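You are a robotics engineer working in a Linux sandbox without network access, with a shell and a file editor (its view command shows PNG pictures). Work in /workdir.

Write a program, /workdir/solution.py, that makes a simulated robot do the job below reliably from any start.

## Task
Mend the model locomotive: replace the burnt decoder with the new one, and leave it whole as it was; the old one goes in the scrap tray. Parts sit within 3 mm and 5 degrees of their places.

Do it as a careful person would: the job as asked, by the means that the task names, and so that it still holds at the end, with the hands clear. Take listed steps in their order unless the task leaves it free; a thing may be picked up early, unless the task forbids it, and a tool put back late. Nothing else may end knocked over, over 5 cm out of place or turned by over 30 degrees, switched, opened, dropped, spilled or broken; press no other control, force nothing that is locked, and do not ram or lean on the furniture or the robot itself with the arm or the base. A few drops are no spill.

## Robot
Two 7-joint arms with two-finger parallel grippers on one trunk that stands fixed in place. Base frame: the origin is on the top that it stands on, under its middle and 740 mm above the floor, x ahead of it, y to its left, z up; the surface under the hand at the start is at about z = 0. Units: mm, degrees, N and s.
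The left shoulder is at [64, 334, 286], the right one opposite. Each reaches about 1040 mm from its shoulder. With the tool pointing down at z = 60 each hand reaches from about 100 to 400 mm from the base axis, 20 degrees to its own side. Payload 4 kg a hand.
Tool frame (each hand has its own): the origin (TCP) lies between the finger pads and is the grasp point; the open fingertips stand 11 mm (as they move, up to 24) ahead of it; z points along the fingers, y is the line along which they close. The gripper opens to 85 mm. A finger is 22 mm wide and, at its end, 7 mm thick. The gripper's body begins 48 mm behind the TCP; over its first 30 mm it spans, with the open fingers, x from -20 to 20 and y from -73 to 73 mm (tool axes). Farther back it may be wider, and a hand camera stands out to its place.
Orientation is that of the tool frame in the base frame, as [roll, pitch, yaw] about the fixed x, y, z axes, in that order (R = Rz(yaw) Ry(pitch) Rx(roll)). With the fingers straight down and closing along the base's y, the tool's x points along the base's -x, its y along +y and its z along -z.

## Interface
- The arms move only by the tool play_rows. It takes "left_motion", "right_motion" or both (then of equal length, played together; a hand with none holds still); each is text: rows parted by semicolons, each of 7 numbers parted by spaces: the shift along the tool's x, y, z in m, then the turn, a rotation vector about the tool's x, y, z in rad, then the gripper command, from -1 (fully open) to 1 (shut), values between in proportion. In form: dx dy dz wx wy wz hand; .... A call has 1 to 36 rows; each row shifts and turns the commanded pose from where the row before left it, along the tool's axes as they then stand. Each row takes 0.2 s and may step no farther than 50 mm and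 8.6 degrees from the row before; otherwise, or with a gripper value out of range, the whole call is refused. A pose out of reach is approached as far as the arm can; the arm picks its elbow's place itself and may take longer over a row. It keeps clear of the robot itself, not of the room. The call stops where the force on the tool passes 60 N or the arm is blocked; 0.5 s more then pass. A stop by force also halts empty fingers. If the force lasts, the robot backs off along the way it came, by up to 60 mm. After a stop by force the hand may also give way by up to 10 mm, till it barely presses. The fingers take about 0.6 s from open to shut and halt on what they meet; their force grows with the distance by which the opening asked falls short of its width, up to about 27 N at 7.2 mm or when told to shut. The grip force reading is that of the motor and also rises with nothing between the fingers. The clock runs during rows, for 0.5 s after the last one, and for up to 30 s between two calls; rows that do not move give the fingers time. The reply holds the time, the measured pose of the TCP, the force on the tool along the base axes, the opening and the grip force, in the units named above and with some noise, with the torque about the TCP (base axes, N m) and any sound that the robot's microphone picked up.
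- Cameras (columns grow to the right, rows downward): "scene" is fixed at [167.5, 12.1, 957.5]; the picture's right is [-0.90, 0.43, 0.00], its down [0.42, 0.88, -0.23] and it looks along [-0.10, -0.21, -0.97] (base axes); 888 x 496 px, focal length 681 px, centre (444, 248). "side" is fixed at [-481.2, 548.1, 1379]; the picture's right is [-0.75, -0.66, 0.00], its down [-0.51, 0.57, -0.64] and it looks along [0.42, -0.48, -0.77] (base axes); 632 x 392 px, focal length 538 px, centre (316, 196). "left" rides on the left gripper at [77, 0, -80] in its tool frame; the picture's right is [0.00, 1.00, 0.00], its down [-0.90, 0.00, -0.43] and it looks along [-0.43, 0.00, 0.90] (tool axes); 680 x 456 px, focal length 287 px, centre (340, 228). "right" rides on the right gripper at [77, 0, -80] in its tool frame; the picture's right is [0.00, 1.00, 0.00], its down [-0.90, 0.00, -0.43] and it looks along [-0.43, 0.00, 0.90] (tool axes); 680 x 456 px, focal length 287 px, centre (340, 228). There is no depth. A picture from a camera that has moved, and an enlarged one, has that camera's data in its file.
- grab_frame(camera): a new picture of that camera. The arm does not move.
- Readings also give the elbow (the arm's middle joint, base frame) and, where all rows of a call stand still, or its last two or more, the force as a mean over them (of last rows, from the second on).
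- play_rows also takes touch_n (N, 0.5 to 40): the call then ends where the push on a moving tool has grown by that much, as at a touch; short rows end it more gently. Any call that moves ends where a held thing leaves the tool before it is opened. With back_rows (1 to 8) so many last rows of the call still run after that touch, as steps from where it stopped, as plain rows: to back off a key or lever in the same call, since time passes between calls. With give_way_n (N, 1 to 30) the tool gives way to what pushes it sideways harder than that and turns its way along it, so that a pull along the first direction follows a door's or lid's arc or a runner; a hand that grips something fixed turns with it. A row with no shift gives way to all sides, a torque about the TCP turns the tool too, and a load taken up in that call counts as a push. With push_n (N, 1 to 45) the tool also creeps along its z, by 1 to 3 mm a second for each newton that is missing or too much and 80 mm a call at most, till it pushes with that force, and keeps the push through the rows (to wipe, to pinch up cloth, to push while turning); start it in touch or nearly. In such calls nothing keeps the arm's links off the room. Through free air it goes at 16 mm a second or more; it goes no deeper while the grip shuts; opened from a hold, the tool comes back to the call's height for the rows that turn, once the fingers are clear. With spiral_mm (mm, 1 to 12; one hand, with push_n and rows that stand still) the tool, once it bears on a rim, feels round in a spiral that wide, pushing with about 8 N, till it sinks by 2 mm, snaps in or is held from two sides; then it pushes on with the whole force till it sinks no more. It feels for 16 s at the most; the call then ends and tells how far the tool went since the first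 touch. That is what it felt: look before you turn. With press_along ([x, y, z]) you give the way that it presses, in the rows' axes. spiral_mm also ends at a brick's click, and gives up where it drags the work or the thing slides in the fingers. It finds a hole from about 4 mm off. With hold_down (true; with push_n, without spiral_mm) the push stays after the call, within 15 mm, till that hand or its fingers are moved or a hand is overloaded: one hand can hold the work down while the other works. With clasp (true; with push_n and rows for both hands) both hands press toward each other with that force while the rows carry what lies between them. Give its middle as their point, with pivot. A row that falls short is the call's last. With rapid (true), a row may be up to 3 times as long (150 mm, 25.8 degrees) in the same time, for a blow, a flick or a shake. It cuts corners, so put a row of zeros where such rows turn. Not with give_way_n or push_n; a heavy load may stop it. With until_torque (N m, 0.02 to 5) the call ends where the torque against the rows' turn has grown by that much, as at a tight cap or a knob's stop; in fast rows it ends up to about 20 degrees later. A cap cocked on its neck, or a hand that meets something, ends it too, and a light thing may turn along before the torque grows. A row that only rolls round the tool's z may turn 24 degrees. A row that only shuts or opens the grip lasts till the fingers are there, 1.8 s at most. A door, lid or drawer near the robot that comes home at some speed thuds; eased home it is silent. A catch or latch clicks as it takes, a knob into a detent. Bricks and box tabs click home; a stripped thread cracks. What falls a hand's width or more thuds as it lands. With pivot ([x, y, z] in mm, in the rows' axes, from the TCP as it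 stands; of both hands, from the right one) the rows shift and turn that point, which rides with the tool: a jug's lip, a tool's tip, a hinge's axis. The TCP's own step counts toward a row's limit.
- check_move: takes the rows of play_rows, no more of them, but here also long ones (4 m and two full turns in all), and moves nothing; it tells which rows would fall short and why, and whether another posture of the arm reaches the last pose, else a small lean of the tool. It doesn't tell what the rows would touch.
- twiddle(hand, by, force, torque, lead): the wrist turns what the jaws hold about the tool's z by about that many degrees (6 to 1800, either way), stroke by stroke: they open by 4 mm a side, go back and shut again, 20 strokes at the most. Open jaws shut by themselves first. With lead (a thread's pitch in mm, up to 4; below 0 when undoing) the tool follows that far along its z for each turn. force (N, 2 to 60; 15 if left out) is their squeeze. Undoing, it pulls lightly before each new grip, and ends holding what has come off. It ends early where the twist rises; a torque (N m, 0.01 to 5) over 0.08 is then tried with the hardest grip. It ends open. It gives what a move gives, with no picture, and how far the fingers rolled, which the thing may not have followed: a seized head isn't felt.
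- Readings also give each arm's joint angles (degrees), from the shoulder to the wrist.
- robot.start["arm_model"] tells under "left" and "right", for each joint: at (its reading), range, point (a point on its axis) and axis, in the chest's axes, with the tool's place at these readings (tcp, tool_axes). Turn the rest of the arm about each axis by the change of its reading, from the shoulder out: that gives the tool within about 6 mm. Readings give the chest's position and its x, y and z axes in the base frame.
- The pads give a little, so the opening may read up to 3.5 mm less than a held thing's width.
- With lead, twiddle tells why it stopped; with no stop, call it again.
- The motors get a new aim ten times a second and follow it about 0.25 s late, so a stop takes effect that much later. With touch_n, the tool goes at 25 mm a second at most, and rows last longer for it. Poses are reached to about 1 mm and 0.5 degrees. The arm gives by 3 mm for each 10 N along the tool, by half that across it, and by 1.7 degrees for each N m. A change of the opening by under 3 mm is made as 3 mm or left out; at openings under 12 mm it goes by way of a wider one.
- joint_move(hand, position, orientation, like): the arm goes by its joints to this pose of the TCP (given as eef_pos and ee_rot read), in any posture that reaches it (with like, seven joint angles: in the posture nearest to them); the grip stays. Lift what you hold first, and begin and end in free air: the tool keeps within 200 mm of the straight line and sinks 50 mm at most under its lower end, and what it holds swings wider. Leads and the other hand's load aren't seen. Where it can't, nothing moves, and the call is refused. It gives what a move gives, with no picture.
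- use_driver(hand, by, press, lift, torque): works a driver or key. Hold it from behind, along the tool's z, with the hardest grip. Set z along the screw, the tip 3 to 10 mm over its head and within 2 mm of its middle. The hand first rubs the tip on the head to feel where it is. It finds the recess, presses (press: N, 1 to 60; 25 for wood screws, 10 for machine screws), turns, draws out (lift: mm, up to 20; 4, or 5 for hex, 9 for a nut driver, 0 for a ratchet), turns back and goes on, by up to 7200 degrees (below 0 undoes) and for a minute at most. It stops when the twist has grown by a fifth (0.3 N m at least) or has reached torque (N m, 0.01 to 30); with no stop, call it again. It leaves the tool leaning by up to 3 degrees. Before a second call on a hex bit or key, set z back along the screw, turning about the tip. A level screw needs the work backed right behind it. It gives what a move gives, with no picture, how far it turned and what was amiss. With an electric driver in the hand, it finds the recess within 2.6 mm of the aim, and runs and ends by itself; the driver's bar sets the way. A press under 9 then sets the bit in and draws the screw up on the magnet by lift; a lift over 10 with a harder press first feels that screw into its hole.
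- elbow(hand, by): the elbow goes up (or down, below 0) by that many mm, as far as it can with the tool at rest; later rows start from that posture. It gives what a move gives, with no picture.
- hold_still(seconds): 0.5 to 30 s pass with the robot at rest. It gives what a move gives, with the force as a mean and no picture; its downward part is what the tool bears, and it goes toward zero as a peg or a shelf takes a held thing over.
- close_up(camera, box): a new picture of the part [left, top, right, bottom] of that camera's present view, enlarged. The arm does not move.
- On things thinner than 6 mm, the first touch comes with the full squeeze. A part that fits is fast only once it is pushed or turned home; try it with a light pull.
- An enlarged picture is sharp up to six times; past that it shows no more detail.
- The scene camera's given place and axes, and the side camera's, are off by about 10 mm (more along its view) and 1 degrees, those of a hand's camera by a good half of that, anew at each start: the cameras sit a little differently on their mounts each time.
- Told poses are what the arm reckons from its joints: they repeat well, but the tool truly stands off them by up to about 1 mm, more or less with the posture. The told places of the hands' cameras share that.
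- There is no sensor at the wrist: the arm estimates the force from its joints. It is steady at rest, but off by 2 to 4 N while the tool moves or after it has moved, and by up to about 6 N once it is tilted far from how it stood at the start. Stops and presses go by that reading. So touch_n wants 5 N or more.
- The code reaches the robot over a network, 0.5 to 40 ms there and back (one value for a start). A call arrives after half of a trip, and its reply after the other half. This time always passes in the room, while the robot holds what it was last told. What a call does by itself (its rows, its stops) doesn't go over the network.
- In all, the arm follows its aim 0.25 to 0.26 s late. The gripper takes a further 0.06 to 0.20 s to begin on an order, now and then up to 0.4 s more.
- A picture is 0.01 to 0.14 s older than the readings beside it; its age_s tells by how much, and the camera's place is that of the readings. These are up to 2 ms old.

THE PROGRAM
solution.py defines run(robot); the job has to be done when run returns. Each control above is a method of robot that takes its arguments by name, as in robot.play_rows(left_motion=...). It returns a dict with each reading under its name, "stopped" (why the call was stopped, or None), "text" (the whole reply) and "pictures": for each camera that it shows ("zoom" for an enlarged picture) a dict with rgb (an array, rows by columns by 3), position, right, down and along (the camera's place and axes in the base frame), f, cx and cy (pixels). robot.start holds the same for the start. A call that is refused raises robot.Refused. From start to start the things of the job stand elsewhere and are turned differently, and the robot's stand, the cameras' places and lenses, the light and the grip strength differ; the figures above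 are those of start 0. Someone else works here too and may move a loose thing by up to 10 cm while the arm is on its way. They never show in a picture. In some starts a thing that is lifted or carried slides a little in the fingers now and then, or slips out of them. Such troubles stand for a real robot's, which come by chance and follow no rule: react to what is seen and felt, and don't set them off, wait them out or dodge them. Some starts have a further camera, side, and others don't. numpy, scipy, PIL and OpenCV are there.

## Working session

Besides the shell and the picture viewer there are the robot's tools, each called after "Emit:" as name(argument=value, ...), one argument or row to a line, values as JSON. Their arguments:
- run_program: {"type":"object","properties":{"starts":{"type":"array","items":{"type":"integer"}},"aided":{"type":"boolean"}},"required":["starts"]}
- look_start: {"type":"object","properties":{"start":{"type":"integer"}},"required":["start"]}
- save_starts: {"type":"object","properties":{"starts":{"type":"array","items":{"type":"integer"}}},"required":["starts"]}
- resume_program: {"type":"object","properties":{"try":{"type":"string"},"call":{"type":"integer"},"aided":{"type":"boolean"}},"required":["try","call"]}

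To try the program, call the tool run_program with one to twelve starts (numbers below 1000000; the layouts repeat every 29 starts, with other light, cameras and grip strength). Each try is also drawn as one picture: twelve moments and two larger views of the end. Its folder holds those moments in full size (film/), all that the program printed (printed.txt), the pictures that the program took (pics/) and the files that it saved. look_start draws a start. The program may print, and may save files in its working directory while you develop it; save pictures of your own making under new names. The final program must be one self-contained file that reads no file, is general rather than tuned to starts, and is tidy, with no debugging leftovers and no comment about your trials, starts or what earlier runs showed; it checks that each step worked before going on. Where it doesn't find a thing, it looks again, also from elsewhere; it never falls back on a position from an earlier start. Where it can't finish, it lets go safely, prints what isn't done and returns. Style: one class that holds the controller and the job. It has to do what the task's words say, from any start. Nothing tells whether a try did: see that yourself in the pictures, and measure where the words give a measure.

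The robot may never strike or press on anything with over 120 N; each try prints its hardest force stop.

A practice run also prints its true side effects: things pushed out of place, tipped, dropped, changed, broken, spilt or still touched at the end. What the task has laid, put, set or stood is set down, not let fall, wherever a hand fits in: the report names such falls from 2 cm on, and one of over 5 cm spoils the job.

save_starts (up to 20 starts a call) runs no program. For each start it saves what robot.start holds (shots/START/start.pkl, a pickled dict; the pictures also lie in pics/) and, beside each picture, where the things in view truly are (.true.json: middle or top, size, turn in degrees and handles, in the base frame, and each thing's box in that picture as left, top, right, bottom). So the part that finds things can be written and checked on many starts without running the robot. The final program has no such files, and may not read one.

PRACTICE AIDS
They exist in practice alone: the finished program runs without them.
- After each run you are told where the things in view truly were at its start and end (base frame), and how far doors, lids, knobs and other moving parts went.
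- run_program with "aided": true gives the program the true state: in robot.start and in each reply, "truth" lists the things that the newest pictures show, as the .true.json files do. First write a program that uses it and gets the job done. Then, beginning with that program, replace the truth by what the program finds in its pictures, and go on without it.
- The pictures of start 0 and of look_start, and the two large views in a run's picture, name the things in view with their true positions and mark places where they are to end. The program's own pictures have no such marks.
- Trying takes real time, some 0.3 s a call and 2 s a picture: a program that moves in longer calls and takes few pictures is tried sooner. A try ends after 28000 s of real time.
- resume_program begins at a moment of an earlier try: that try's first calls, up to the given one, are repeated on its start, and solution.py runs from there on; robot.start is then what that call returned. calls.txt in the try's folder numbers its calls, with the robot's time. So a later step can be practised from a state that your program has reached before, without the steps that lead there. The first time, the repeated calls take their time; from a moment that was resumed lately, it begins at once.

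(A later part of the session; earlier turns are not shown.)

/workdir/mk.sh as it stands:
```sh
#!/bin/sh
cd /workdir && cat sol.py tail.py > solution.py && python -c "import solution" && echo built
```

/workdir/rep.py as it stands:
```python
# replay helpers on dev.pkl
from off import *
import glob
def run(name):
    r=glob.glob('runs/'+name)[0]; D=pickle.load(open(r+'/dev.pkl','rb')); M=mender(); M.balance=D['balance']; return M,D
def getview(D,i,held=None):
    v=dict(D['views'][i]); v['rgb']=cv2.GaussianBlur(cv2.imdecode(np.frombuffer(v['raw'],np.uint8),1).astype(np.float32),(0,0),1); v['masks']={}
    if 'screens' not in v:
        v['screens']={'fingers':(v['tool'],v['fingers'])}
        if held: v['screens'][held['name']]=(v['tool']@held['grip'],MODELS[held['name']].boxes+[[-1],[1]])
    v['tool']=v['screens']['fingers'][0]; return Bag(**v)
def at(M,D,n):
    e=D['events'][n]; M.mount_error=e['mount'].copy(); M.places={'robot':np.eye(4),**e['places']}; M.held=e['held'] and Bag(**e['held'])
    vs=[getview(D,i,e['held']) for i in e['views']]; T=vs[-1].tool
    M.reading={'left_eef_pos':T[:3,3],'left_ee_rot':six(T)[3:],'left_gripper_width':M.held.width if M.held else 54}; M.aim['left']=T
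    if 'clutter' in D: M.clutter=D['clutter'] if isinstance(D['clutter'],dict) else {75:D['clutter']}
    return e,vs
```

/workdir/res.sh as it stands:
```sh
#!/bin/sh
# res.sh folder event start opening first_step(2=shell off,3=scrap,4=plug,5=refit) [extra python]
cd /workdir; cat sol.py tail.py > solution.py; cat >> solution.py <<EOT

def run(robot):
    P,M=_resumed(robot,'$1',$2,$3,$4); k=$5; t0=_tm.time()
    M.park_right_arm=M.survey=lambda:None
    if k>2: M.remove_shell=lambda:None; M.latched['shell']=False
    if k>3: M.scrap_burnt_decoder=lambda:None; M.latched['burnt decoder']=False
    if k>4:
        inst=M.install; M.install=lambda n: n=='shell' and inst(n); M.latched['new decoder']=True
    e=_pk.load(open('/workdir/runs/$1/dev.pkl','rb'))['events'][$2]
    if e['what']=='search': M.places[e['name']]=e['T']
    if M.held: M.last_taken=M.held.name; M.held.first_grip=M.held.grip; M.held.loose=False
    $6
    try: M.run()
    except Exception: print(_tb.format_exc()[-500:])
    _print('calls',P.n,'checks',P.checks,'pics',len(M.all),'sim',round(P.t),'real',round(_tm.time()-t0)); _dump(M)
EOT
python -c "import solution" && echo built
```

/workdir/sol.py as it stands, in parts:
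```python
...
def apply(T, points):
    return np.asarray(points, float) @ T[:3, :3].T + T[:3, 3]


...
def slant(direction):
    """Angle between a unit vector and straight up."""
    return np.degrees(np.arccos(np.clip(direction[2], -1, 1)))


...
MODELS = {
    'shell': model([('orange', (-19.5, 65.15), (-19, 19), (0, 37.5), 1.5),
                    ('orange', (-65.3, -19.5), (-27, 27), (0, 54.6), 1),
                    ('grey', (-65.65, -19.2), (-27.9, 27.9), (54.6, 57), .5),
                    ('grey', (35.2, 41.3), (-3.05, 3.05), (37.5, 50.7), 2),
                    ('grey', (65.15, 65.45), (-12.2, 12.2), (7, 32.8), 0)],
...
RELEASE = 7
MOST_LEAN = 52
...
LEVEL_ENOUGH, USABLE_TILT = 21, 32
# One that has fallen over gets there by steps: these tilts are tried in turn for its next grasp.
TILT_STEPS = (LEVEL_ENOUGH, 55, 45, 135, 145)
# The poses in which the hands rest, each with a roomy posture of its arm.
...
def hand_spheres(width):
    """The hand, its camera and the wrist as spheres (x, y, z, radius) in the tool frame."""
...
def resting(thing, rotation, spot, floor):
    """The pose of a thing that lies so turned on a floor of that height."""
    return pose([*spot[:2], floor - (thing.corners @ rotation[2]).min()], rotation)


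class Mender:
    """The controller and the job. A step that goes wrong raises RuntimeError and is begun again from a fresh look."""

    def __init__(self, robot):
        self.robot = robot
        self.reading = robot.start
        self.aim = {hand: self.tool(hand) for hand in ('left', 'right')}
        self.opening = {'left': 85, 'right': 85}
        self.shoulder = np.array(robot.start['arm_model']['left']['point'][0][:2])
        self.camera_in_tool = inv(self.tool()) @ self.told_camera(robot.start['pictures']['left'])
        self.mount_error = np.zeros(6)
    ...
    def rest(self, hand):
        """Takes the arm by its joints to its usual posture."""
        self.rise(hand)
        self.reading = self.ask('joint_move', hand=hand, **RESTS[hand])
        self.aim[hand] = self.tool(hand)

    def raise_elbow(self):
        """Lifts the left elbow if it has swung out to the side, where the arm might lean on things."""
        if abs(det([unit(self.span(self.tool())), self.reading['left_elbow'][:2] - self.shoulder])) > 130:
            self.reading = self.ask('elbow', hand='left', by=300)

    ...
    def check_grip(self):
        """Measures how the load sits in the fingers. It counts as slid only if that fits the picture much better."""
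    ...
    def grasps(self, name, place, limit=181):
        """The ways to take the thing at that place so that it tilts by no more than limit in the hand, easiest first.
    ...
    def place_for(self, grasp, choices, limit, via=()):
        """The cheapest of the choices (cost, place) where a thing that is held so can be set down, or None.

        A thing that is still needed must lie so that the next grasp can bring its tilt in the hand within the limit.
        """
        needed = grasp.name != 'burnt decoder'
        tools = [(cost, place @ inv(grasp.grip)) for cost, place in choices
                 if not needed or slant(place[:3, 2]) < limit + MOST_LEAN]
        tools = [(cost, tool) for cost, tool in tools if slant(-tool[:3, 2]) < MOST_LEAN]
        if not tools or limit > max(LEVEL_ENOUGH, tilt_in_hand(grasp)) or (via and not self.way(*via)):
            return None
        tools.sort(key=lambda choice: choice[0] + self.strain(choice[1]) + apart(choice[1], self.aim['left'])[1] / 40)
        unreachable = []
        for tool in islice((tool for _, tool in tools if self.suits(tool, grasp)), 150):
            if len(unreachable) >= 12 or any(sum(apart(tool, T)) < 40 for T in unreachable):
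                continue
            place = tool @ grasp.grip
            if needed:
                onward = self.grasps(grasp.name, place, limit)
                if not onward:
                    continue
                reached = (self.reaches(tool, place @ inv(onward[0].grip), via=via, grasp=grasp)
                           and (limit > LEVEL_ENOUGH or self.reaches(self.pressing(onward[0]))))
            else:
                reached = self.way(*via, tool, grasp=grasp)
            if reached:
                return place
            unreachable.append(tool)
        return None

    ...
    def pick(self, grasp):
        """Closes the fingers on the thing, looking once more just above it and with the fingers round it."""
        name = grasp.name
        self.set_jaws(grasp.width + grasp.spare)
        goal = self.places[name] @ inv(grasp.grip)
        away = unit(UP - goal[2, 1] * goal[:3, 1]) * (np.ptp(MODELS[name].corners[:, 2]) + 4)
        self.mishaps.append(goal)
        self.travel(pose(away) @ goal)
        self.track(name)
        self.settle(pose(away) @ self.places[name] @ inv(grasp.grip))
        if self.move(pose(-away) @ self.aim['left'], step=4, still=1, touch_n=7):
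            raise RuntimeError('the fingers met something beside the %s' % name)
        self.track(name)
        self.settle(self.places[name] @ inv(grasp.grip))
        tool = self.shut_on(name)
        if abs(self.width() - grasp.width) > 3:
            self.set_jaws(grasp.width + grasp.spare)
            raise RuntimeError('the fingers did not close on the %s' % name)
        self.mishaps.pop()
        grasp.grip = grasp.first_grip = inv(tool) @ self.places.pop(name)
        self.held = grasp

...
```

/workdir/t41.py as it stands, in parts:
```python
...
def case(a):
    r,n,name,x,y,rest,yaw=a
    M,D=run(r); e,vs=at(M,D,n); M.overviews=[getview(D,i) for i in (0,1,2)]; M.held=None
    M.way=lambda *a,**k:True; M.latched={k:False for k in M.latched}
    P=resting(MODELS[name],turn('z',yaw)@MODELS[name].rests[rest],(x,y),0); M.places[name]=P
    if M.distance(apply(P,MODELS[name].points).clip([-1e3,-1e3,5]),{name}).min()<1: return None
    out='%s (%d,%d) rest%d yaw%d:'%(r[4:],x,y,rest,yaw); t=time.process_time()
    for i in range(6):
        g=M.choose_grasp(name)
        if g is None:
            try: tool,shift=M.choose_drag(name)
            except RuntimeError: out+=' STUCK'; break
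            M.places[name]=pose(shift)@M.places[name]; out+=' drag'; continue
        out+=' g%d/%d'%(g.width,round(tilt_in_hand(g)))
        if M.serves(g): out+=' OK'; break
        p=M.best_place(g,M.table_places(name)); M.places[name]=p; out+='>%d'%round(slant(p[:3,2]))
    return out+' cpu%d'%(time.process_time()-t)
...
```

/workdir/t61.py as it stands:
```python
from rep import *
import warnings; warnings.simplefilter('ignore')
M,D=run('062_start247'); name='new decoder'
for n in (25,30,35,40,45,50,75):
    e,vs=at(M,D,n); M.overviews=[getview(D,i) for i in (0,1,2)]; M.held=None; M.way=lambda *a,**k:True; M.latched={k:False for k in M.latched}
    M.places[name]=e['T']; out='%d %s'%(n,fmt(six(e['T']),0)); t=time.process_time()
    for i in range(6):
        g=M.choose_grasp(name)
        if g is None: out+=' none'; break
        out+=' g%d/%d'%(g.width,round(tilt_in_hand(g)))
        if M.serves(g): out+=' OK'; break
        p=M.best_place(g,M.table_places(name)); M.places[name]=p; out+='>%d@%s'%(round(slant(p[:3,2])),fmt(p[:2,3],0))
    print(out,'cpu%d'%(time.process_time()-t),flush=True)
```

```bash
cd /workdir; python - <<'E'
s=open('sol.py').read()
s=s.replace("TILT_STEPS = (LEVEL_ENOUGH, 55, 45, 135, 145)","TILT_STEPS = (LEVEL_ENOUGH, 85, 55, 145)")
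s=s.replace('''

class Mender:''','''

def can_right(grasp, place):
    """Whether a thing that is held so can be set down on an empty table more upright than it lay at that place."""
    thing, spheres = MODELS[grasp.name], hand_spheres(grasp.width + RELEASE)
    tools = [resting(thing, rest, (0, 0), 0) @ inv(grasp.grip) for rest in thing.rests
             if slant(rest[:, 2]) < slant(place[:3, 2]) - 20]
    return any(slant(-T[:3, 2]) < MOST_LEAN and np.min(apply(T, spheres[:, :3])[:, 2] - spheres[:, 3]) > 1.2
               for T in tools)


class Mender:''')
s=s.replace('''                onward = self.grasps(grasp.name, place, limit)
''','''                onward = [other for other in self.grasps(grasp.name, place, limit)
                          if limit == LEVEL_ENOUGH or can_right(other, place)]
''')
open('sol.py','w').write(s)
E
python t61.py; nproc; ls runs | tail -30 | tr '\n' ' '
```

```text
25 [46 -79 11 180 0 91] g30/130>90@[240 -52] g30/80>42@[232 -52] g30/20 OK cpu22
30 [88 -69 10 -179 0 90] g30/160>180@[240 -52] g18/130>90@[-16 156] g18/50>0@[240 -52] g18/0 OK cpu52
35 [1 -100 11 179 -0 75] g18/140>90@[-16 156] g18/40>0@[232 -52] g30/0 OK cpu20
40 [255 6 10 -180 0 76] g18/130>90@[-16 156] g18/50>0@[240 -52] g18/0 OK cpu21
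45 [-10 -132 16 -151 89 -152] g18/40>0@[232 -52] g30/0 OK cpu9
50 [98 -46 16 -175 89 169] g18/50>0@[32 108] g30/10 OK cpu8
75 [284 -26 11 179 -0 -169] g18/140>90@[-16 156] g18/40>0@[232 -52] g18/0 OK cpu19
2
055_start235 055_start236 055_start237 055_start238 055_start239 056_start239 057_start239 058_start239 059_start239 060_start239 061_start237 061_start240 061_start241 061_start242 061_start243 061_start244 061_start245 061_start268 062_start247 062_start248 062_start249 062_start250 062_start251 062_start252 062_start253 062_start254 063_start247 064_start247 065_start247 066_start247 
```

```bash
cd /workdir; sed -i "s/out+='>%d'%round(slant(p\[:3,2\]))/out+='>%d@%d,%d'%(round(slant(p[:3,2])),*p[:2,3])/" t41.py; timeout 570 python t41.py 1 'new decoder' 9 062_start248 062_start250 062_start252 062_start254 061_start240 061_start243
```

```text
start248 (182,23) rest3 yaw341: g30/60>42@112,-60 g30/20 OK cpu6
start248 (233,-115) rest7 yaw99: g18/90>90@112,-60 g18/40>0@96,-60 g30/0 OK cpu13
start248 (98,29) rest5 yaw41: g18/130>90@-16,156 g18/50>0@96,36 g18/10 OK cpu13
start250 (280,-286) rest6 yaw165: g18/90>90@88,-68 g18/50>0@88,-68 g18/20 OK cpu16
start250 (209,-35) rest5 yaw220: g18/140>90@-15,156 g18/40>0@88,-68 g18/10 OK cpu23
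start250 (256,-67) rest6 yaw68: g18/90>90@256,28 g18/50>0@80,-60 g18/20 OK cpu17
start250 (252,-234) rest6 yaw29: g18/90>90@256,28 g18/50>0@80,-60 g18/20 OK cpu16
start250 (74,-81) rest5 yaw306: g18/170>180@88,-68 g18/140>90@-16,156 g18/40>0@88,-68 g18/10 OK cpu36
start250 (125,-297) rest7 yaw232: STUCK cpu4
start252 (232,-15) rest7 yaw77: g18/40>0@135,36 g18/0 OK cpu9
start250 (265,-7) rest7 yaw169: g18/90>90@256,28 g18/50>0@80,-60 g18/10 OK cpu18
start252 (213,-26) rest4 yaw346: g30/70>42@-15,156 g30/0 OK cpu13
start252 (118,-38) rest7 yaw76: g18/90>90@120,36 g18/50>0@120,36 g30/0 OK cpu17
start252 (280,-18) rest5 yaw237: g30/160>180@120,36 g30/130>90@120,36 g30/80>42@-15,148 g30/10 OK cpu39
start252 (259,-278) rest6 yaw59: g18/90>90@136,36 g18/50>0@119,36 g18/20 OK cpu17
start254 (118,-212) rest4 yaw26: drag g30/70>42@232,-36 g30/0 OK cpu11
start254 (268,-85) rest5 yaw291: g18/180>180@232,-44 g18/140>90@224,-36 g18/50>0@88,-60 g18/10 OK cpu45
start240 (86,-230) rest5 yaw113: g18/160>180@256,20 g18/140>90@232,-36 g18/40>0@256,20 g18/0 OK cpu31
start240 (245,-31) rest6 yaw214: g18/40>0@256,20 g18/10 OK cpu9
start240 (280,-65) rest6 yaw180: g18/50>0@56,-212 g18/20 OK cpu10
start240 (244,-121) rest7 yaw347: g18/90>90@224,-60 g18/50>0@56,-212 g18/0 OK cpu19
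start240 (89,-50) rest6 yaw141: g18/100>90@224,-60 g18/50>0@56,-212 g18/20 OK cpu19
```

```bash
cd /workdir
./res.sh 062_start247 25 247 54 4
```

```text
built
```

Emit:
resume_program(
  try="062_start247",
  call=145,
  aided=true,
)

```text
start 247: the program ran to its end; ended at 455 s after 169 calls; force stops 0; side effects: none; picture: runs/067_start247/film.png
truly, at the start (base frame, mm): new decoder middle [98.0, -66.0, 10.0], turned 88.0 degrees; locomotive shell middle [180.0, -219.0, 79.0], turned -90.0 degrees; scrap top [70.0, -163.0, 4.0], turned -99.0 degrees; locomotive leaflet middle [406.0, -173.0, 133.0], turned -89.0 degrees; locomotive chassis middle [180.0, -220.0, 46.0], turned -90.0 degrees
truly, at the end (base frame, mm): locomotive shell middle [179.0, -220.0, 79.0], turned -90.0 degrees; burnt decoder middle [72.0, -164.0, 14.0], turned -128.0 degrees; scrap top [70.0, -163.0, 4.0], turned -99.0 degrees; locomotive chassis middle [179.0, -220.0, 46.0], turned -90.0 degrees; locomotive leaflet middle [406.0, -173.0, 133.0], turned -89.0 degrees; antistatic pad middle [160.0, -55.0, 6.0], turned -90.0 degrees; scrap tray middle [70.0, -163.0, 11.0], turned -99.0 degrees; blue plug middle [178.0, 80.0, 7.0], turned -90.0 degrees
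calls 169 checks 53 pics 30 sim 455 real 428
```

```bash
cd /workdir; cat > sh.sh <<'E'
#!/bin/sh
# short log
grep -v track runs/$1/log.txt | awk '/^E|^##/ || / p[0-9][0-9] / || / e[0-9] / || /check/ || /leant/ || /heard/' | sed 's/hardest press.*//; s/F\[[^]]*\]//' | cut -c1-${2:-170}
E
chmod +x sh.sh; ./sh.sh 067_start247 | head -70
```

```text
## Done: parking the right arm
## Done: finding the things
## Done: taking the shell off
## Done: putting the burnt decoder in the scrap tray
  7   t227 p14 [74.5 -90.0 110.9] [-179.9 0.0 0.1]  w53.5 e-52/647  
E0 search new decoder [45.4 -78.5 10.5 179.1 0.4 90.7] v[0, 1] like 0.75 cpu 12 truth [46.0, -77.0, 10.0] y90.0 t180
## pick new decoder w30 tool [63 -78 26 -179 -49 -180]
 16   t255 p32 [62.8 -77.1 51.4] [-179.4 -49.2 -179.8]  w41.5 e191/462  
 17   t258 e1 [62.4 -77.2 51.5] [-179.3 -49.2 -179.9]  w41.5 e4/539  left hand out of reach, approached as far as the arm can: row 1
E3 grip new decoder [45.0 -78.3 40.1 179.8 0.4 90.3] v[3] in hand [-0.5 -0.3 23.3 129.9 -0.1 89.8] truth [45.0, -78.0, 40.0] y90.0 t180
 27   t275 p24 [216.7 -55.7 61.6] [179.6 39.8 -165.8]  w30.0 e-52/577  
E4 grip new decoder [231.6 -52.1 44.1 90.1 -0.2 104.6] v[3] in hand [-0.5 -0.3 23.3 129.9 -0.1 89.8] truth [232.0, -52.0, 44.0] y105.0 t90
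 41   t291 p14 [229.3 -48.7 108.5] [-180.0 0.2 -75.3]  w53.5 e-22/652  
E5 search new decoder [230.9 -52.0 9.8 90.0 -0.8 105.6] v[4, 5] like 0.86 cpu 4 truth [231.0, -51.0, 9.0] y105.0 t90
## pick new decoder w30 tool [238 -50 33 179 -10 -164]
 51   t305 p16 [237.6 -50.0 57.0] [179.2 -10.1 -164.6]  w41.5 e69/611  
E8 grip new decoder [233.0 -52.5 35.4 92.7 -1.4 105.8] v[8] in hand [1.4 -0.8 28.1 81.4 0.2 89.5] truth [231.0, -52.0, 39.0] y105.0 t90
 67   t324 p14 [215.4 -55.5 66.7] [179.6 39.3 -165.9]  w30.0 e-36/585  
E9 grip new decoder [229.9 -52.3 45.0 39.9 0.3 105.3] v[9] in hand [2.3 -0.6 26.2 79.2 0.1 88.9] truth [228.0, -52.0, 45.0] y103.0 t39
 82   t342 p14 [230.4 -49.1 112.9] [180.0 0.2 -76.0]  w53.5 e-24/653  
E10 search new decoder [229.4 -52.6 8.3 39.9 -0.3 103.3] v[10, 11] like 0.84 cpu 4 truth [230.0, -51.0, 8.0] y103.0 t41
## pick new decoder w30 tool [240 -50 29 180 -30 -167]
 87   t352 p19 [240.8 -50.2 53.5] [179.1 -29.8 -166.3]  w41.5 e99/562  
E13 grip new decoder [230.2 -53.8 36.4 41.8 -0.0 103.5] v[14] in hand [-1.5 -0.9 23.8 9.8 -0.8 90.1] truth [230.0, -53.0, 38.0] y103.0 t41
100   t369 p36 [169.7 -242.7 147.7] [179.0 9.9 0.2]  w30.0 e-53/572  
E14 board chassis [180.1 -220.9 51.5 -0.6 -0.1 -90.3] v[15] share 0.97 truth [180.0, -220.0, 46.0] y-90.0 t0
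E15 grip new decoder [163.8 -244.0 125.2 0.4 -0.5 -89.7] v[16] in hand [-2.0 1.0 23.4 10.3 -0.5 90.0] truth [165.0, -243.0, 126.0] y-90.0 t1
E16 grip new decoder [180.8 -241.4 92.5 -0.8 0.1 -90.3] v[17] in hand [-2.1 1.0 23.3 10.3 -0.5 89.9] truth [183.0, -240.0, 93.0] y-90.0 t2
108   t378 p11 [187.4 -240.4 92.4] [179.6 11.1 -0.3]  w30.0 e-52/546 T6 stopped in row 11 (left hand): the force on the tool changed by as much as was asked; the commande
109   t384 p3 [184.6 -239.8 85.3] [179.3 11.2 0.1]  w30.0 e-50/546  the left tool went since the first touch: [-2.9, 0.8, -6.9] | heard: snap | stopped in row 3 (left han
121   t396 p14 [183.3 -221.6 163.9] [179.8 -0.1 -89.8]  w53.5 e-3/602  
E17 search new decoder [179.1 -241.2 64.2 -3.0 -1.0 -89.2] v[18, 19] like 0.89 cpu 4 truth [180.0, -240.0, 64.0] y-90.0 t1
E18 board chassis [179.4 -221.0 51.0 -0.1 -0.4 -90.1] v[18, 19] share 0.94 truth [179.0, -220.0, 46.0] y-90.0 t0
## Done: plugging the new decoder in
129   t406 p14 [152.1 26.9 148.0] [179.8 0.4 0.5]  w53.5 e-28/691  
E19 search shell [143.3 27.8 -0.2 0.4 0.0 -0.2] v[20, 21] like 0.91 cpu 4 truth [143.0, 29.0, 29.0] y0.0 t0
## pick shell w38 tool [146 28 26 -180 0 -0]
138   t419 p17 [145.6 27.2 26.8] [-179.8 0.1 -0.1]  w49.7 e-30/637 T7 
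E22 grip shell [143.8 27.2 30.4 0.2 0.1 -0.3] v[24] in hand [-2.7 0.5 26.1 0.4 0.3 0.2] truth [143.0, 28.0, 59.0] y0.0 t0
147   t428 p22 [178.9 -151.0 137.1] [179.3 -0.1 -89.6]  w37.9 e7/631  
E23 board chassis [179.5 -221.0 49.9 0.0 0.2 -90.1] v[25] share 1.00 truth [179.0, -220.0, 46.0] y-90.0 t0
E24 grip shell [179.0 -148.8 110.9 -0.4 -0.1 -89.8] v[26] in hand [-2.2 -0.5 26.2 0.3 -0.0 0.2] truth [179.0, -147.0, 139.0] y-90.0 t1
E25 grip shell [179.0 -220.1 79.9 -0.0 0.4 -89.8] v[27] in hand [-2.1 -0.4 26.2 0.4 -0.1 0.2] truth [179.0, -219.0, 108.0] y-90.0 t0
154   t436 p13 [179.0 -223.3 78.3] [179.5 0.2 -89.6]  w37.9 e4/569 T6 
155   t439 p13 [179.2 -223.4 76.9] [179.7 0.3 -89.6]  w37.9 e5/568 T30 heard: snap
166   t450 p14 [180.0 -229.7 198.3] [179.8 0.3 0.4]  w54.0 e-47/601  
E26 search shell [179.3 -221.2 50.8 0.5 0.0 -89.7] v[28, 29] like 0.89 cpu 2 truth [179.0, -220.0, 79.0] y-90.0 t0
## Done: putting the shell back on
169   t455 p14 [170.4 -150.2 381.1] [179.8 -0.2 -89.6]  w54.0 e2/667  
```

```bash
cd /workdir; for r in 062_start251 062_start253; do echo == $r; grep -B12 -A6 "Setback" runs/$r/log.txt | cut -c1-200 | head -60; done
```

```text
== 062_start251
E6 flat tray [92.9 -196.8 0.0 0.0 0.0 175.7] v[0, 1, 2] True truth [92.0, -195.0, 11.0] y175.0 t0
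E7 search new decoder [149.9 -94.9 17.6 2.2 2.3 58.4] v[0, 1, 2] like 0.63 cpu 15 truth [151.0, -94.0, 15.0] y57.0 t0
## Done: finding the things
 27   t55 p4 [179.4 -228.6 197.7] [179.7 0.1 -88.7] F[-0.9 0.0 -2.6] w54.4  
 31   t58 p14 [179.8 -229.1 197.7] [-180.0 -0.1 1.2] F[-2.3 -0.2 0.5] w54.4  
E8 search shell [180.0 -219.9 51.0 0.4 0.2 -89.7] v[6, 7] like 0.89 cpu 2 truth [180.0, -219.0, 79.0] y-90.0 t0
## pick shell w38 tool [180 -223 77 -180 0 -90]
 34   t61 p1 [179.8 -229.1 197.7] [-179.9 -0.1 1.1] F[-2.3 -0.1 0.5] w50.6  
 36   t65 p14 [179.3 -223.9 137.5] [-179.4 0.2 -89.6] F[-1.7 2.1 -0.8] w50.6  
E9 track shell [179.8 -220.6 51.4 0.1 -0.1 -89.6] v[8] share 0.91 truth [180.0, -219.0, 79.0] y-90.0 t0
 38   t66 p2 [179.6 -224.2 138.6] [-179.9 0.1 -89.6] F[-5.2 1.8 -3.5] w50.6  
 39   t68 p17 [179.8 -224.2 98.5] [-179.9 0.1 -89.6] F[-1.1 2.9 -1.9] w50.6 T7 stopped in row 12 (left hand): the force on the tool changed by as much as was asked; the commanded pose now lies on the 
## Setback: the fingers met something beside the shell
 40   t70 h1 [179.8 -224.1 98.4] [-179.9 0.1 -89.6] F[-1.1 3.0 -1.8] w50.6  
 41   t71 p5 [179.0 -224.3 144.2] [-179.9 0.0 -89.6] F[-1.8 0.9 -1.0] w50.6  
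 42   t72 p1 [179.2 -224.5 143.5] [-179.9 0.0 -89.6] F[-2.1 2.8 1.1] w54.4  
 45   t74 p4 [179.3 -229.3 198.8] [-179.9 0.0 -89.6] F[0.1 1.4 -2.0] w54.4  
 49   t77 p14 [178.9 -229.3 198.3] [179.7 -0.1 0.3] F[0.8 -0.5 -0.4] w54.4  
E10 search shell [179.9 -219.9 51.1 0.2 0.1 -89.7] v[9, 10] like 0.89 cpu 2 truth [180.0, -219.0, 79.0] y-90.0 t0
--
172   t245 p21 [180.7 -243.6 163.0] [-179.8 0.0 -44.4] F[-1.0 0.6 -0.4] w54.1  
176   t249 p14 [180.6 -242.9 162.3] [-179.9 -0.2 45.9] F[-1.9 0.3 -0.7] w54.1  
E34 search new decoder [179.6 -239.6 63.4 2.1 -0.1 -88.3] v[36, 37] like 0.79 cpu 4 truth [180.0, -239.0, 64.0] y-89.0 t1
E35 board chassis [179.7 -219.3 50.7 -0.1 -0.1 -89.1] v[36, 37] share 0.84 truth [180.0, -219.0, 46.0] y-89.0 t0
## Done: plugging the new decoder in
180   t255 p9 [152.5 26.8 147.9] [-179.9 -0.2 45.9] F[-1.4 0.6 -0.3] w54.1  
184   t259 p14 [151.9 26.5 148.6] [-179.8 0.2 -44.1] F[-1.8 -0.9 -0.1] w54.1  
E36 search shell [142.9 26.8 0.1 -0.3 -0.3 -0.5] v[38, 39] like 0.92 cpu 4 truth [143.0, 27.0, 29.0] y-1.0 t0
## pick shell w38 tool [146 27 26 180 -0 -0]
187   t264 p1 [151.9 26.5 148.7] [-179.8 0.2 -44.1] F[-1.9 -1.0 0.0] w49.9  
189   t266 p9 [146.4 27.5 87.7] [179.7 -0.2 -0.6] F[-3.0 1.1 0.8] w49.9  
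E37 track shell [142.9 26.3 0.1 -0.3 -0.3 -0.7] v[40] share 0.00 truth [199.0, 18.0, 29.0] y0.0 t0
## Setback: the shell is not where it was
191   t268 h1 [146.5 27.3 87.8] [179.6 -0.2 -0.6] F[-3.0 1.1 0.8] w49.9  
192   t269 p5 [147.0 27.4 132.6] [179.6 -0.3 -0.6] F[-1.8 -2.2 -1.1] w49.9  
193   t270 p1 [147.0 27.4 132.6] [179.6 -0.3 -0.6] F[-1.9 -2.2 -1.0] w54.1  
196   t271 p3 [151.7 27.6 147.5] [-179.9 -0.1 -0.6] F[-2.2 0.5 -2.4] w54.1  
200   t274 p14 [151.9 27.5 147.7] [180.0 -0.1 -90.3] F[-0.4 1.7 0.0] w54.1  
E38 search shell [198.9 19.1 0.3 1.4 0.3 -0.3] v[41, 42] like 0.77 cpu 12 truth [199.0, 18.0, 29.0] y0.0 t0
== 062_start253
E22 search burnt decoder [64.8 -127.1 14.3 -0.7 0.1 -81.3] v[21, 22] like 0.83 cpu 11 truth [67.0, -126.0, 14.0] y-82.0 t0
## Done: putting the burnt decoder in the scrap tray
108   t172 p7 [232.2 -130.6 114.0] [179.9 0.1 8.3] F[0.6 -0.9 -0.3] w53.6  
112   t175 p14 [232.5 -130.2 114.4] [-179.9 0.0 -81.6] F[-1.0 -1.3 -0.3] w53.6  
E23 search new decoder [234.2 -133.4 10.0 -1.0 1.3 66.7] v[23, 24] like 0.84 cpu 4 truth [236.0, -132.0, 10.0] y66.0 t0
## pick new decoder w18 tool [234 -133 36 179 1 67]
115   t181 p1 [232.5 -130.2 114.4] [-179.9 0.0 -81.5] F[-0.9 -1.2 -0.3] w29.7  
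117   t186 p22 [233.3 -131.9 60.2] [179.1 1.1 66.9] F[0.9 -0.5 -0.6] w29.7  
E24 track new decoder [234.3 -133.1 10.3 -0.5 0.7 66.3] v[25] share 1.00 truth [236.0, -132.0, 10.0] y66.0 t0
119   t187 p2 [233.5 -132.1 60.3] [179.6 0.9 66.3] F[-0.7 -0.8 -0.5] w29.7  
120   t188 p2 [234.2 -132.8 61.4] [179.6 0.9 66.3] F[-0.2 0.1 -0.6] w29.7  
121   t190 p8 [233.8 -132.7 37.5] [179.6 0.9 66.3] F[0.9 -1.3 -1.2] w29.7 T7 stopped in row 8 (left hand): the force on the tool changed by as much as was asked; the commanded pose now lies on the row
## Setback: the fingers met something beside the new decoder
122   t191 h1 [233.8 -132.7 37.7] [179.6 0.9 66.3] F[0.9 -1.3 -1.2] w29.7  
123   t192 p5 [234.0 -132.4 83.2] [179.5 1.0 66.4] F[1.1 0.3 0.7] w29.7  
124   t193 p1 [234.0 -132.4 82.9] [179.5 0.9 66.3] F[1.4 0.3 0.8] w53.6  
127   t196 p9 [236.2 -130.5 111.6] [180.0 0.1 21.5] F[-0.6 0.5 -0.4] w53.6  
131   t203 p31 [235.9 -130.2 111.4] [-179.8 0.1 156.2] F[-0.1 -1.1 -0.6] w53.6  
E25 search new decoder [234.3 -133.4 10.4 -1.2 0.0 66.5] v[26, 27] like 0.87 cpu 3 truth [236.0, -132.0, 10.0] y66.0 t0
```

```bash
cd /workdir; cat runs/05[2-5]*/log.txt runs/06[12]*/log.txt | grep Setback | sed 's/[0-9]//g' | sort | uniq -c | sort -rn; ls -d runs/05[2-5]* runs/06[12]* | wc -l; grep -h -B1 "met something" runs/0[3-6]*/log.txt | grep -v Setback | grep -v '^--' | cut -c1-130; grep -h -B3 "in the way" runs/0[3-6]*/log.txt | cut -c1-170
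```

```text
      9 ## Setback: the new decoder is not where it was
      8 ## Setback: the arm fell short of its aim
      4 ## Setback: there was no room to take the new decoder
      3 ## Setback: the shell could not be turned the right way
      3 ## Setback: stopped in row  (left hand): the held thing left the tool; the commanded pose is now the measured one
      2 ## Setback: the shell is not where it was
      1 ## Setback: the shell has slid in the fingers
      1 ## Setback: the shell does not show clearly enough to calibrate the camera
      1 ## Setback: the new decoder could not be turned the right way
      1 ## Setback: the fingers met something beside the shell
      1 ## Setback: the fingers met something beside the new decoder
48
 39   t68 p17 [179.8 -224.2 98.5] [-179.9 0.1 -89.6] F[-1.1 2.9 -1.9] w50.6 T7 stopped in row 12 (left hand): the force on the too
121   t190 p8 [233.8 -132.7 37.5] [179.6 0.9 66.3] F[0.9 -1.3 -1.2] w29.7 T7 stopped in row 8 (left hand): the force on the tool c
```

```bash
cd /workdir; sed -i "s/self.move(pose(-away) @ self.aim\['left'\], step=4, still=1, touch_n=7)/self.move(pose(-away) @ self.aim['left'], step=4, still=1, touch_n=9)/" sol.py; grep -n "touch_n=9" sol.py; cp sol.py sol_h.py; ./mk.sh
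```

```text
1116:        if self.move(pose(-away) @ self.aim['left'], step=4, still=1, touch_n=9):
built
```

Emit:
run_program(
  starts=[255,256,257,258,259,260,261,262],
  aided=true,
)

```text
start 255: the program ran to its end; ended at 272 s after 201 calls; force stops 0; side effects: none; picture: runs/068_start255/film.png
truly, at the start (base frame, mm): new decoder middle [226.0, -75.0, 10.0], turned -133.0 degrees; locomotive shell middle [180.0, -220.0, 79.0], turned -90.0 degrees; scrap top [74.0, -160.0, 4.0], turned -180.0 degrees; locomotive leaflet middle [386.0, -172.0, 133.0], turned -89.0 degrees; locomotive chassis middle [180.0, -220.0, 46.0], turned -90.0 degrees
truly, at the end (base frame, mm): new decoder middle [179.0, -239.0, 64.0], turned -90.0 degrees; locomotive shell middle [179.0, -219.0, 79.0], turned -90.0 degrees; burnt decoder middle [76.0, -160.0, 14.0], turned -59.0 degrees; scrap top [74.0, -160.0, 4.0], turned -180.0 degrees; locomotive chassis middle [179.0, -219.0, 46.0], turned -90.0 degrees; locomotive leaflet middle [386.0, -172.0, 133.0], turned -89.0 degrees; scrap tray middle [74.0, -160.0, 11.0], turned -180.0 degrees; antistatic pad middle [160.0, -55.0, 6.0], turned -90.0 degrees; blue plug middle [179.0, 80.0, 7.0], turned -90.0 degrees
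calls 201 checks 59 pics 43 sim 272 real 547 cpu 72 elbow [-115.  551.] [ 40. 694.]

start 256: the program ran to its end; ended at 272 s after 199 calls; force stops 0; side effects: none; picture: runs/068_start256/film.png
truly, at the start (base frame, mm): new decoder middle [86.0, -48.0, 10.0], turned -37.0 degrees; locomotive shell middle [180.0, -219.0, 79.0], turned -90.0 degrees; scrap top [67.0, -150.0, 4.0], turned 176.0 degrees; locomotive leaflet middle [343.0, -166.0, 133.0], turned -89.0 degrees; locomotive chassis middle [180.0, -220.0, 46.0], turned -90.0 degrees; wiring chart middle [469.0, 295.0, 145.0], turned -90.0 degrees; scrap tray middle [67.0, -150.0, 11.0], turned 176.0 degrees
truly, at the end (base frame, mm): locomotive shell middle [180.0, -221.0, 79.0], turned -91.0 degrees; burnt decoder middle [69.0, -149.0, 14.0], turned -63.0 degrees; scrap top [67.0, -150.0, 4.0], turned 176.0 degrees; locomotive leaflet middle [343.0, -166.0, 133.0], turned -89.0 degrees; locomotive chassis middle [180.0, -221.0, 46.0], turned -91.0 degrees; antistatic pad middle [160.0, -55.0, 6.0], turned -90.0 degrees; scrap tray middle [67.0, -150.0, 11.0], turned 176.0 degrees; blue plug middle [178.0, 80.0, 7.0], turned -90.0 degrees
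calls 199 checks 58 pics 41 sim 272 real 539 cpu 69 elbow [-69. 515.] [ 71. 692.]

start 257: the program ran to its end; ended at 288 s after 195 calls; force stops 0; side effects: none; picture: runs/068_start257/film.png
truly, at the start (base frame, mm): new decoder middle [250.0, -215.0, 10.0], turned -155.0 degrees; locomotive shell middle [180.0, -219.0, 79.0], turned -90.0 degrees; scrap top [93.0, -227.0, 4.0], turned -3.0 degrees; locomotive leaflet middle [398.0, -195.0, 133.0], turned -92.0 degrees; locomotive chassis middle [180.0, -220.0, 46.0], turned -90.0 degrees; scrap tray middle [93.0, -227.0, 11.0], turned -3.0 degrees; wiring chart middle [469.0, 295.0, 145.0], turned -90.0 degrees
truly, at the end (base frame, mm): locomotive shell middle [180.0, -220.0, 79.0], turned -90.0 degrees; burnt decoder middle [94.0, -228.0, 14.0], turned 27.0 degrees; scrap top [93.0, -227.0, 4.0], turned -3.0 degrees; locomotive chassis middle [180.0, -221.0, 46.0], turned -90.0 degrees; locomotive leaflet middle [398.0, -195.0, 133.0], turned -92.0 degrees; antistatic pad middle [160.0, -55.0, 6.0], turned -90.0 degrees; scrap tray middle [93.0, -227.0, 11.0], turned -3.0 degrees; blue plug middle [178.0, 80.0, 7.0], turned -90.0 degrees
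calls 195 checks 59 pics 41 sim 288 real 561 cpu 82 elbow [-95. 535.] [ 76. 693.]

start 258: the program ran to its end; ended at 325 s after 233 calls; force stops 0; side effects: none; picture: runs/068_start258/film.png
truly, at the start (base frame, mm): new decoder middle [260.0, -33.0, 10.0], turned -150.0 degrees; locomotive shell middle [180.0, -220.0, 79.0], turned -90.0 degrees; scrap top [83.0, -209.0, 4.0], turned -54.0 degrees; locomotive leaflet middle [386.0, -294.0, 133.0], turned -95.0 degrees; locomotive chassis middle [180.0, -220.0, 46.0], turned -90.0 degrees; scrap tray middle [83.0, -209.0, 11.0], turned -54.0 degrees; wiring chart middle [469.0, 295.0, 145.0], turned -90.0 degrees; antistatic pad middle [160.0, -55.0, 6.0], turned -90.0 degrees
truly, at the end (base frame, mm): new decoder middle [180.0, -240.0, 64.0], turned -90.0 degrees; locomotive shell middle [180.0, -220.0, 79.0], turned -90.0 degrees; burnt decoder middle [85.0, -207.0, 14.0], turned 36.0 degrees; scrap top [83.0, -209.0, 4.0], turned -54.0 degrees; locomotive chassis middle [180.0, -220.0, 46.0], turned -90.0 degrees; antistatic pad middle [160.0, -55.0, 6.0], turned -90.0 degrees; scrap tray middle [83.0, -209.0, 11.0], turned -54.0 degrees; locomotive leaflet middle [386.0, -294.0, 133.0], turned -95.0 degrees; blue plug middle [179.0, 80.0, 7.0], turned -90.0 degrees
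Setback: the new decoder is not where it was
calls 233 checks 71 pics 50 sim 325 real 628 cpu 94 elbow [-99. 554.] [ 65. 692.]

start 259: the program ran to its end; ended at 338 s after 227 calls; force stops 0; side effects: none; picture: runs/068_start259/film.png
truly, at the start (base frame, mm): new decoder middle [214.0, -71.0, 10.0], turned -116.0 degrees; locomotive shell middle [180.0, -220.0, 79.0], turned -90.0 degrees; scrap top [80.0, -220.0, 4.0], turned 159.0 degrees; locomotive leaflet middle [390.0, -240.0, 133.0], turned -84.0 degrees; locomotive chassis middle [180.0, -220.0, 46.0], turned -90.0 degrees; antistatic pad middle [160.0, -55.0, 6.0], turned -90.0 degrees; scrap tray middle [80.0, -220.0, 11.0], turned 159.0 degrees; blue plug middle [179.0, 80.0, 7.0], turned -90.0 degrees; blue plug middle [179.0, 138.0, 7.0], turned -90.0 degrees; wiring chart middle [469.0, 295.0, 145.0], turned -90.0 degrees
truly, at the end (base frame, mm): new decoder middle [180.0, -241.0, 64.0], turned -90.0 degrees; locomotive shell middle [180.0, -220.0, 79.0], turned -90.0 degrees; burnt decoder middle [85.0, -211.0, 14.0], turned 38.0 degrees; scrap top [80.0, -220.0, 4.0], turned 159.0 degrees; locomotive chassis middle [180.0, -220.0, 46.0], turned -90.0 degrees; locomotive leaflet middle [390.0, -240.0, 133.0], turned -84.0 degrees; antistatic pad middle [160.0, -55.0, 6.0], turned -90.0 degrees; scrap tray middle [80.0, -220.0, 11.0], turned 159.0 degrees; blue plug middle [179.0, 80.0, 7.0], turned -90.0 degrees
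Setback: the new decoder is not where it was
calls 227 checks 71 pics 49 sim 338 real 684 cpu 97 elbow [-102.  540.] [153. 691.]

start 260: the program ran to its end; ended at 295 s after 205 calls; force stops 0; side effects: none; picture: runs/068_start260/film.png
truly, at the start (base frame, mm): new decoder middle [162.0, 26.0, 10.0], turned -159.0 degrees; locomotive shell middle [180.0, -219.0, 79.0], turned -90.0 degrees; scrap top [87.0, -230.0, 4.0], turned -176.0 degrees; locomotive leaflet middle [345.0, -222.0, 133.0], turned -95.0 degrees; locomotive chassis middle [180.0, -220.0, 46.0], turned -90.0 degrees; antistatic pad middle [160.0, -55.0, 6.0], turned -90.0 degrees; wiring chart middle [469.0, 295.0, 145.0], turned -90.0 degrees; blue plug middle [178.0, 80.0, 7.0], turned -90.0 degrees
truly, at the end (base frame, mm): new decoder middle [180.0, -238.0, 64.0], turned -90.0 degrees; locomotive shell middle [180.0, -218.0, 79.0], turned -91.0 degrees; burnt decoder middle [101.0, -222.0, 14.0], turned 34.0 degrees; scrap top [87.0, -230.0, 4.0], turned -176.0 degrees; locomotive chassis middle [180.0, -219.0, 46.0], turned -90.0 degrees; locomotive leaflet middle [345.0, -222.0, 133.0], turned -95.0 degrees; antistatic pad middle [160.0, -55.0, 6.0], turned -90.0 degrees; scrap tray middle [87.0, -230.0, 11.0], turned -176.0 degrees; blue plug middle [178.0, 80.0, 7.0], turned -90.0 degrees
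calls 205 checks 62 pics 45 sim 295 real 605 cpu 81 elbow [-75. 542.] [ 94. 685.]

start 261: the program ran to its end; ended at 283 s after 193 calls; force stops 0; side effects: none; picture: runs/068_start261/film.png
truly, at the start (base frame, mm): new decoder middle [272.0, -247.0, 10.0], turned 47.0 degrees; locomotive shell middle [180.0, -219.0, 79.0], turned -90.0 degrees; scrap top [91.0, -194.0, 4.0], turned 78.0 degrees; locomotive leaflet middle [407.0, -227.0, 133.0], turned -88.0 degrees; locomotive chassis middle [180.0, -220.0, 46.0], turned -90.0 degrees; scrap tray middle [91.0, -194.0, 11.0], turned 78.0 degrees; wiring chart middle [469.0, 295.0, 145.0], turned -90.0 degrees
truly, at the end (base frame, mm): new decoder middle [179.0, -239.0, 64.0], turned -90.0 degrees; locomotive shell middle [179.0, -218.0, 79.0], turned -90.0 degrees; burnt decoder middle [93.0, -194.0, 14.0], turned -41.0 degrees; scrap top [91.0, -194.0, 4.0], turned 78.0 degrees; locomotive chassis middle [179.0, -219.0, 46.0], turned -90.0 degrees; locomotive leaflet middle [407.0, -227.0, 133.0], turned -88.0 degrees; scrap tray middle [91.0, -194.0, 11.0], turned 78.0 degrees; antistatic pad middle [160.0, -55.0, 6.0], turned -90.0 degrees; blue plug middle [178.0, 80.0, 7.0], turned -90.0 degrees
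calls 193 checks 58 pics 41 sim 283 real 556 cpu 74 elbow [-84. 497.] [ 73. 692.]

start 262: the program ran to its end; ended at 303 s after 200 calls; force stops 0; side effects: none; picture: runs/068_start262/film.png
truly, at the start (base frame, mm): new decoder middle [127.0, 38.0, 10.0], turned -121.0 degrees; locomotive shell middle [180.0, -220.0, 79.0], turned -90.0 degrees; scrap top [74.0, -190.0, 4.0], turned -6.0 degrees; locomotive leaflet middle [380.0, -165.0, 133.0], turned -80.0 degrees; locomotive chassis middle [180.0, -220.0, 46.0], turned -90.0 degrees; scrap tray middle [74.0, -190.0, 11.0], turned -6.0 degrees; antistatic pad middle [160.0, -55.0, 6.0], turned -90.0 degrees; wiring chart middle [469.0, 295.0, 145.0], turned -90.0 degrees
truly, at the end (base frame, mm): new decoder middle [181.0, -239.0, 64.0], turned -90.0 degrees; locomotive shell middle [181.0, -218.0, 79.0], turned -90.0 degrees; burnt decoder middle [77.0, -192.0, 14.0], turned 144.0 degrees; scrap top [74.0, -190.0, 4.0], turned -6.0 degrees; locomotive chassis middle [181.0, -219.0, 46.0], turned -90.0 degrees; locomotive leaflet middle [380.0, -165.0, 133.0], turned -80.0 degrees; antistatic pad middle [160.0, -55.0, 6.0], turned -90.0 degrees; scrap tray middle [74.0, -190.0, 11.0], turned -6.0 degrees; blue plug middle [179.0, 80.0, 7.0], turned -90.0 degrees
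calls 200 checks 58 pics 41 sim 303 real 603 cpu 84 elbow [-98. 537.] [ 71. 686.]
```

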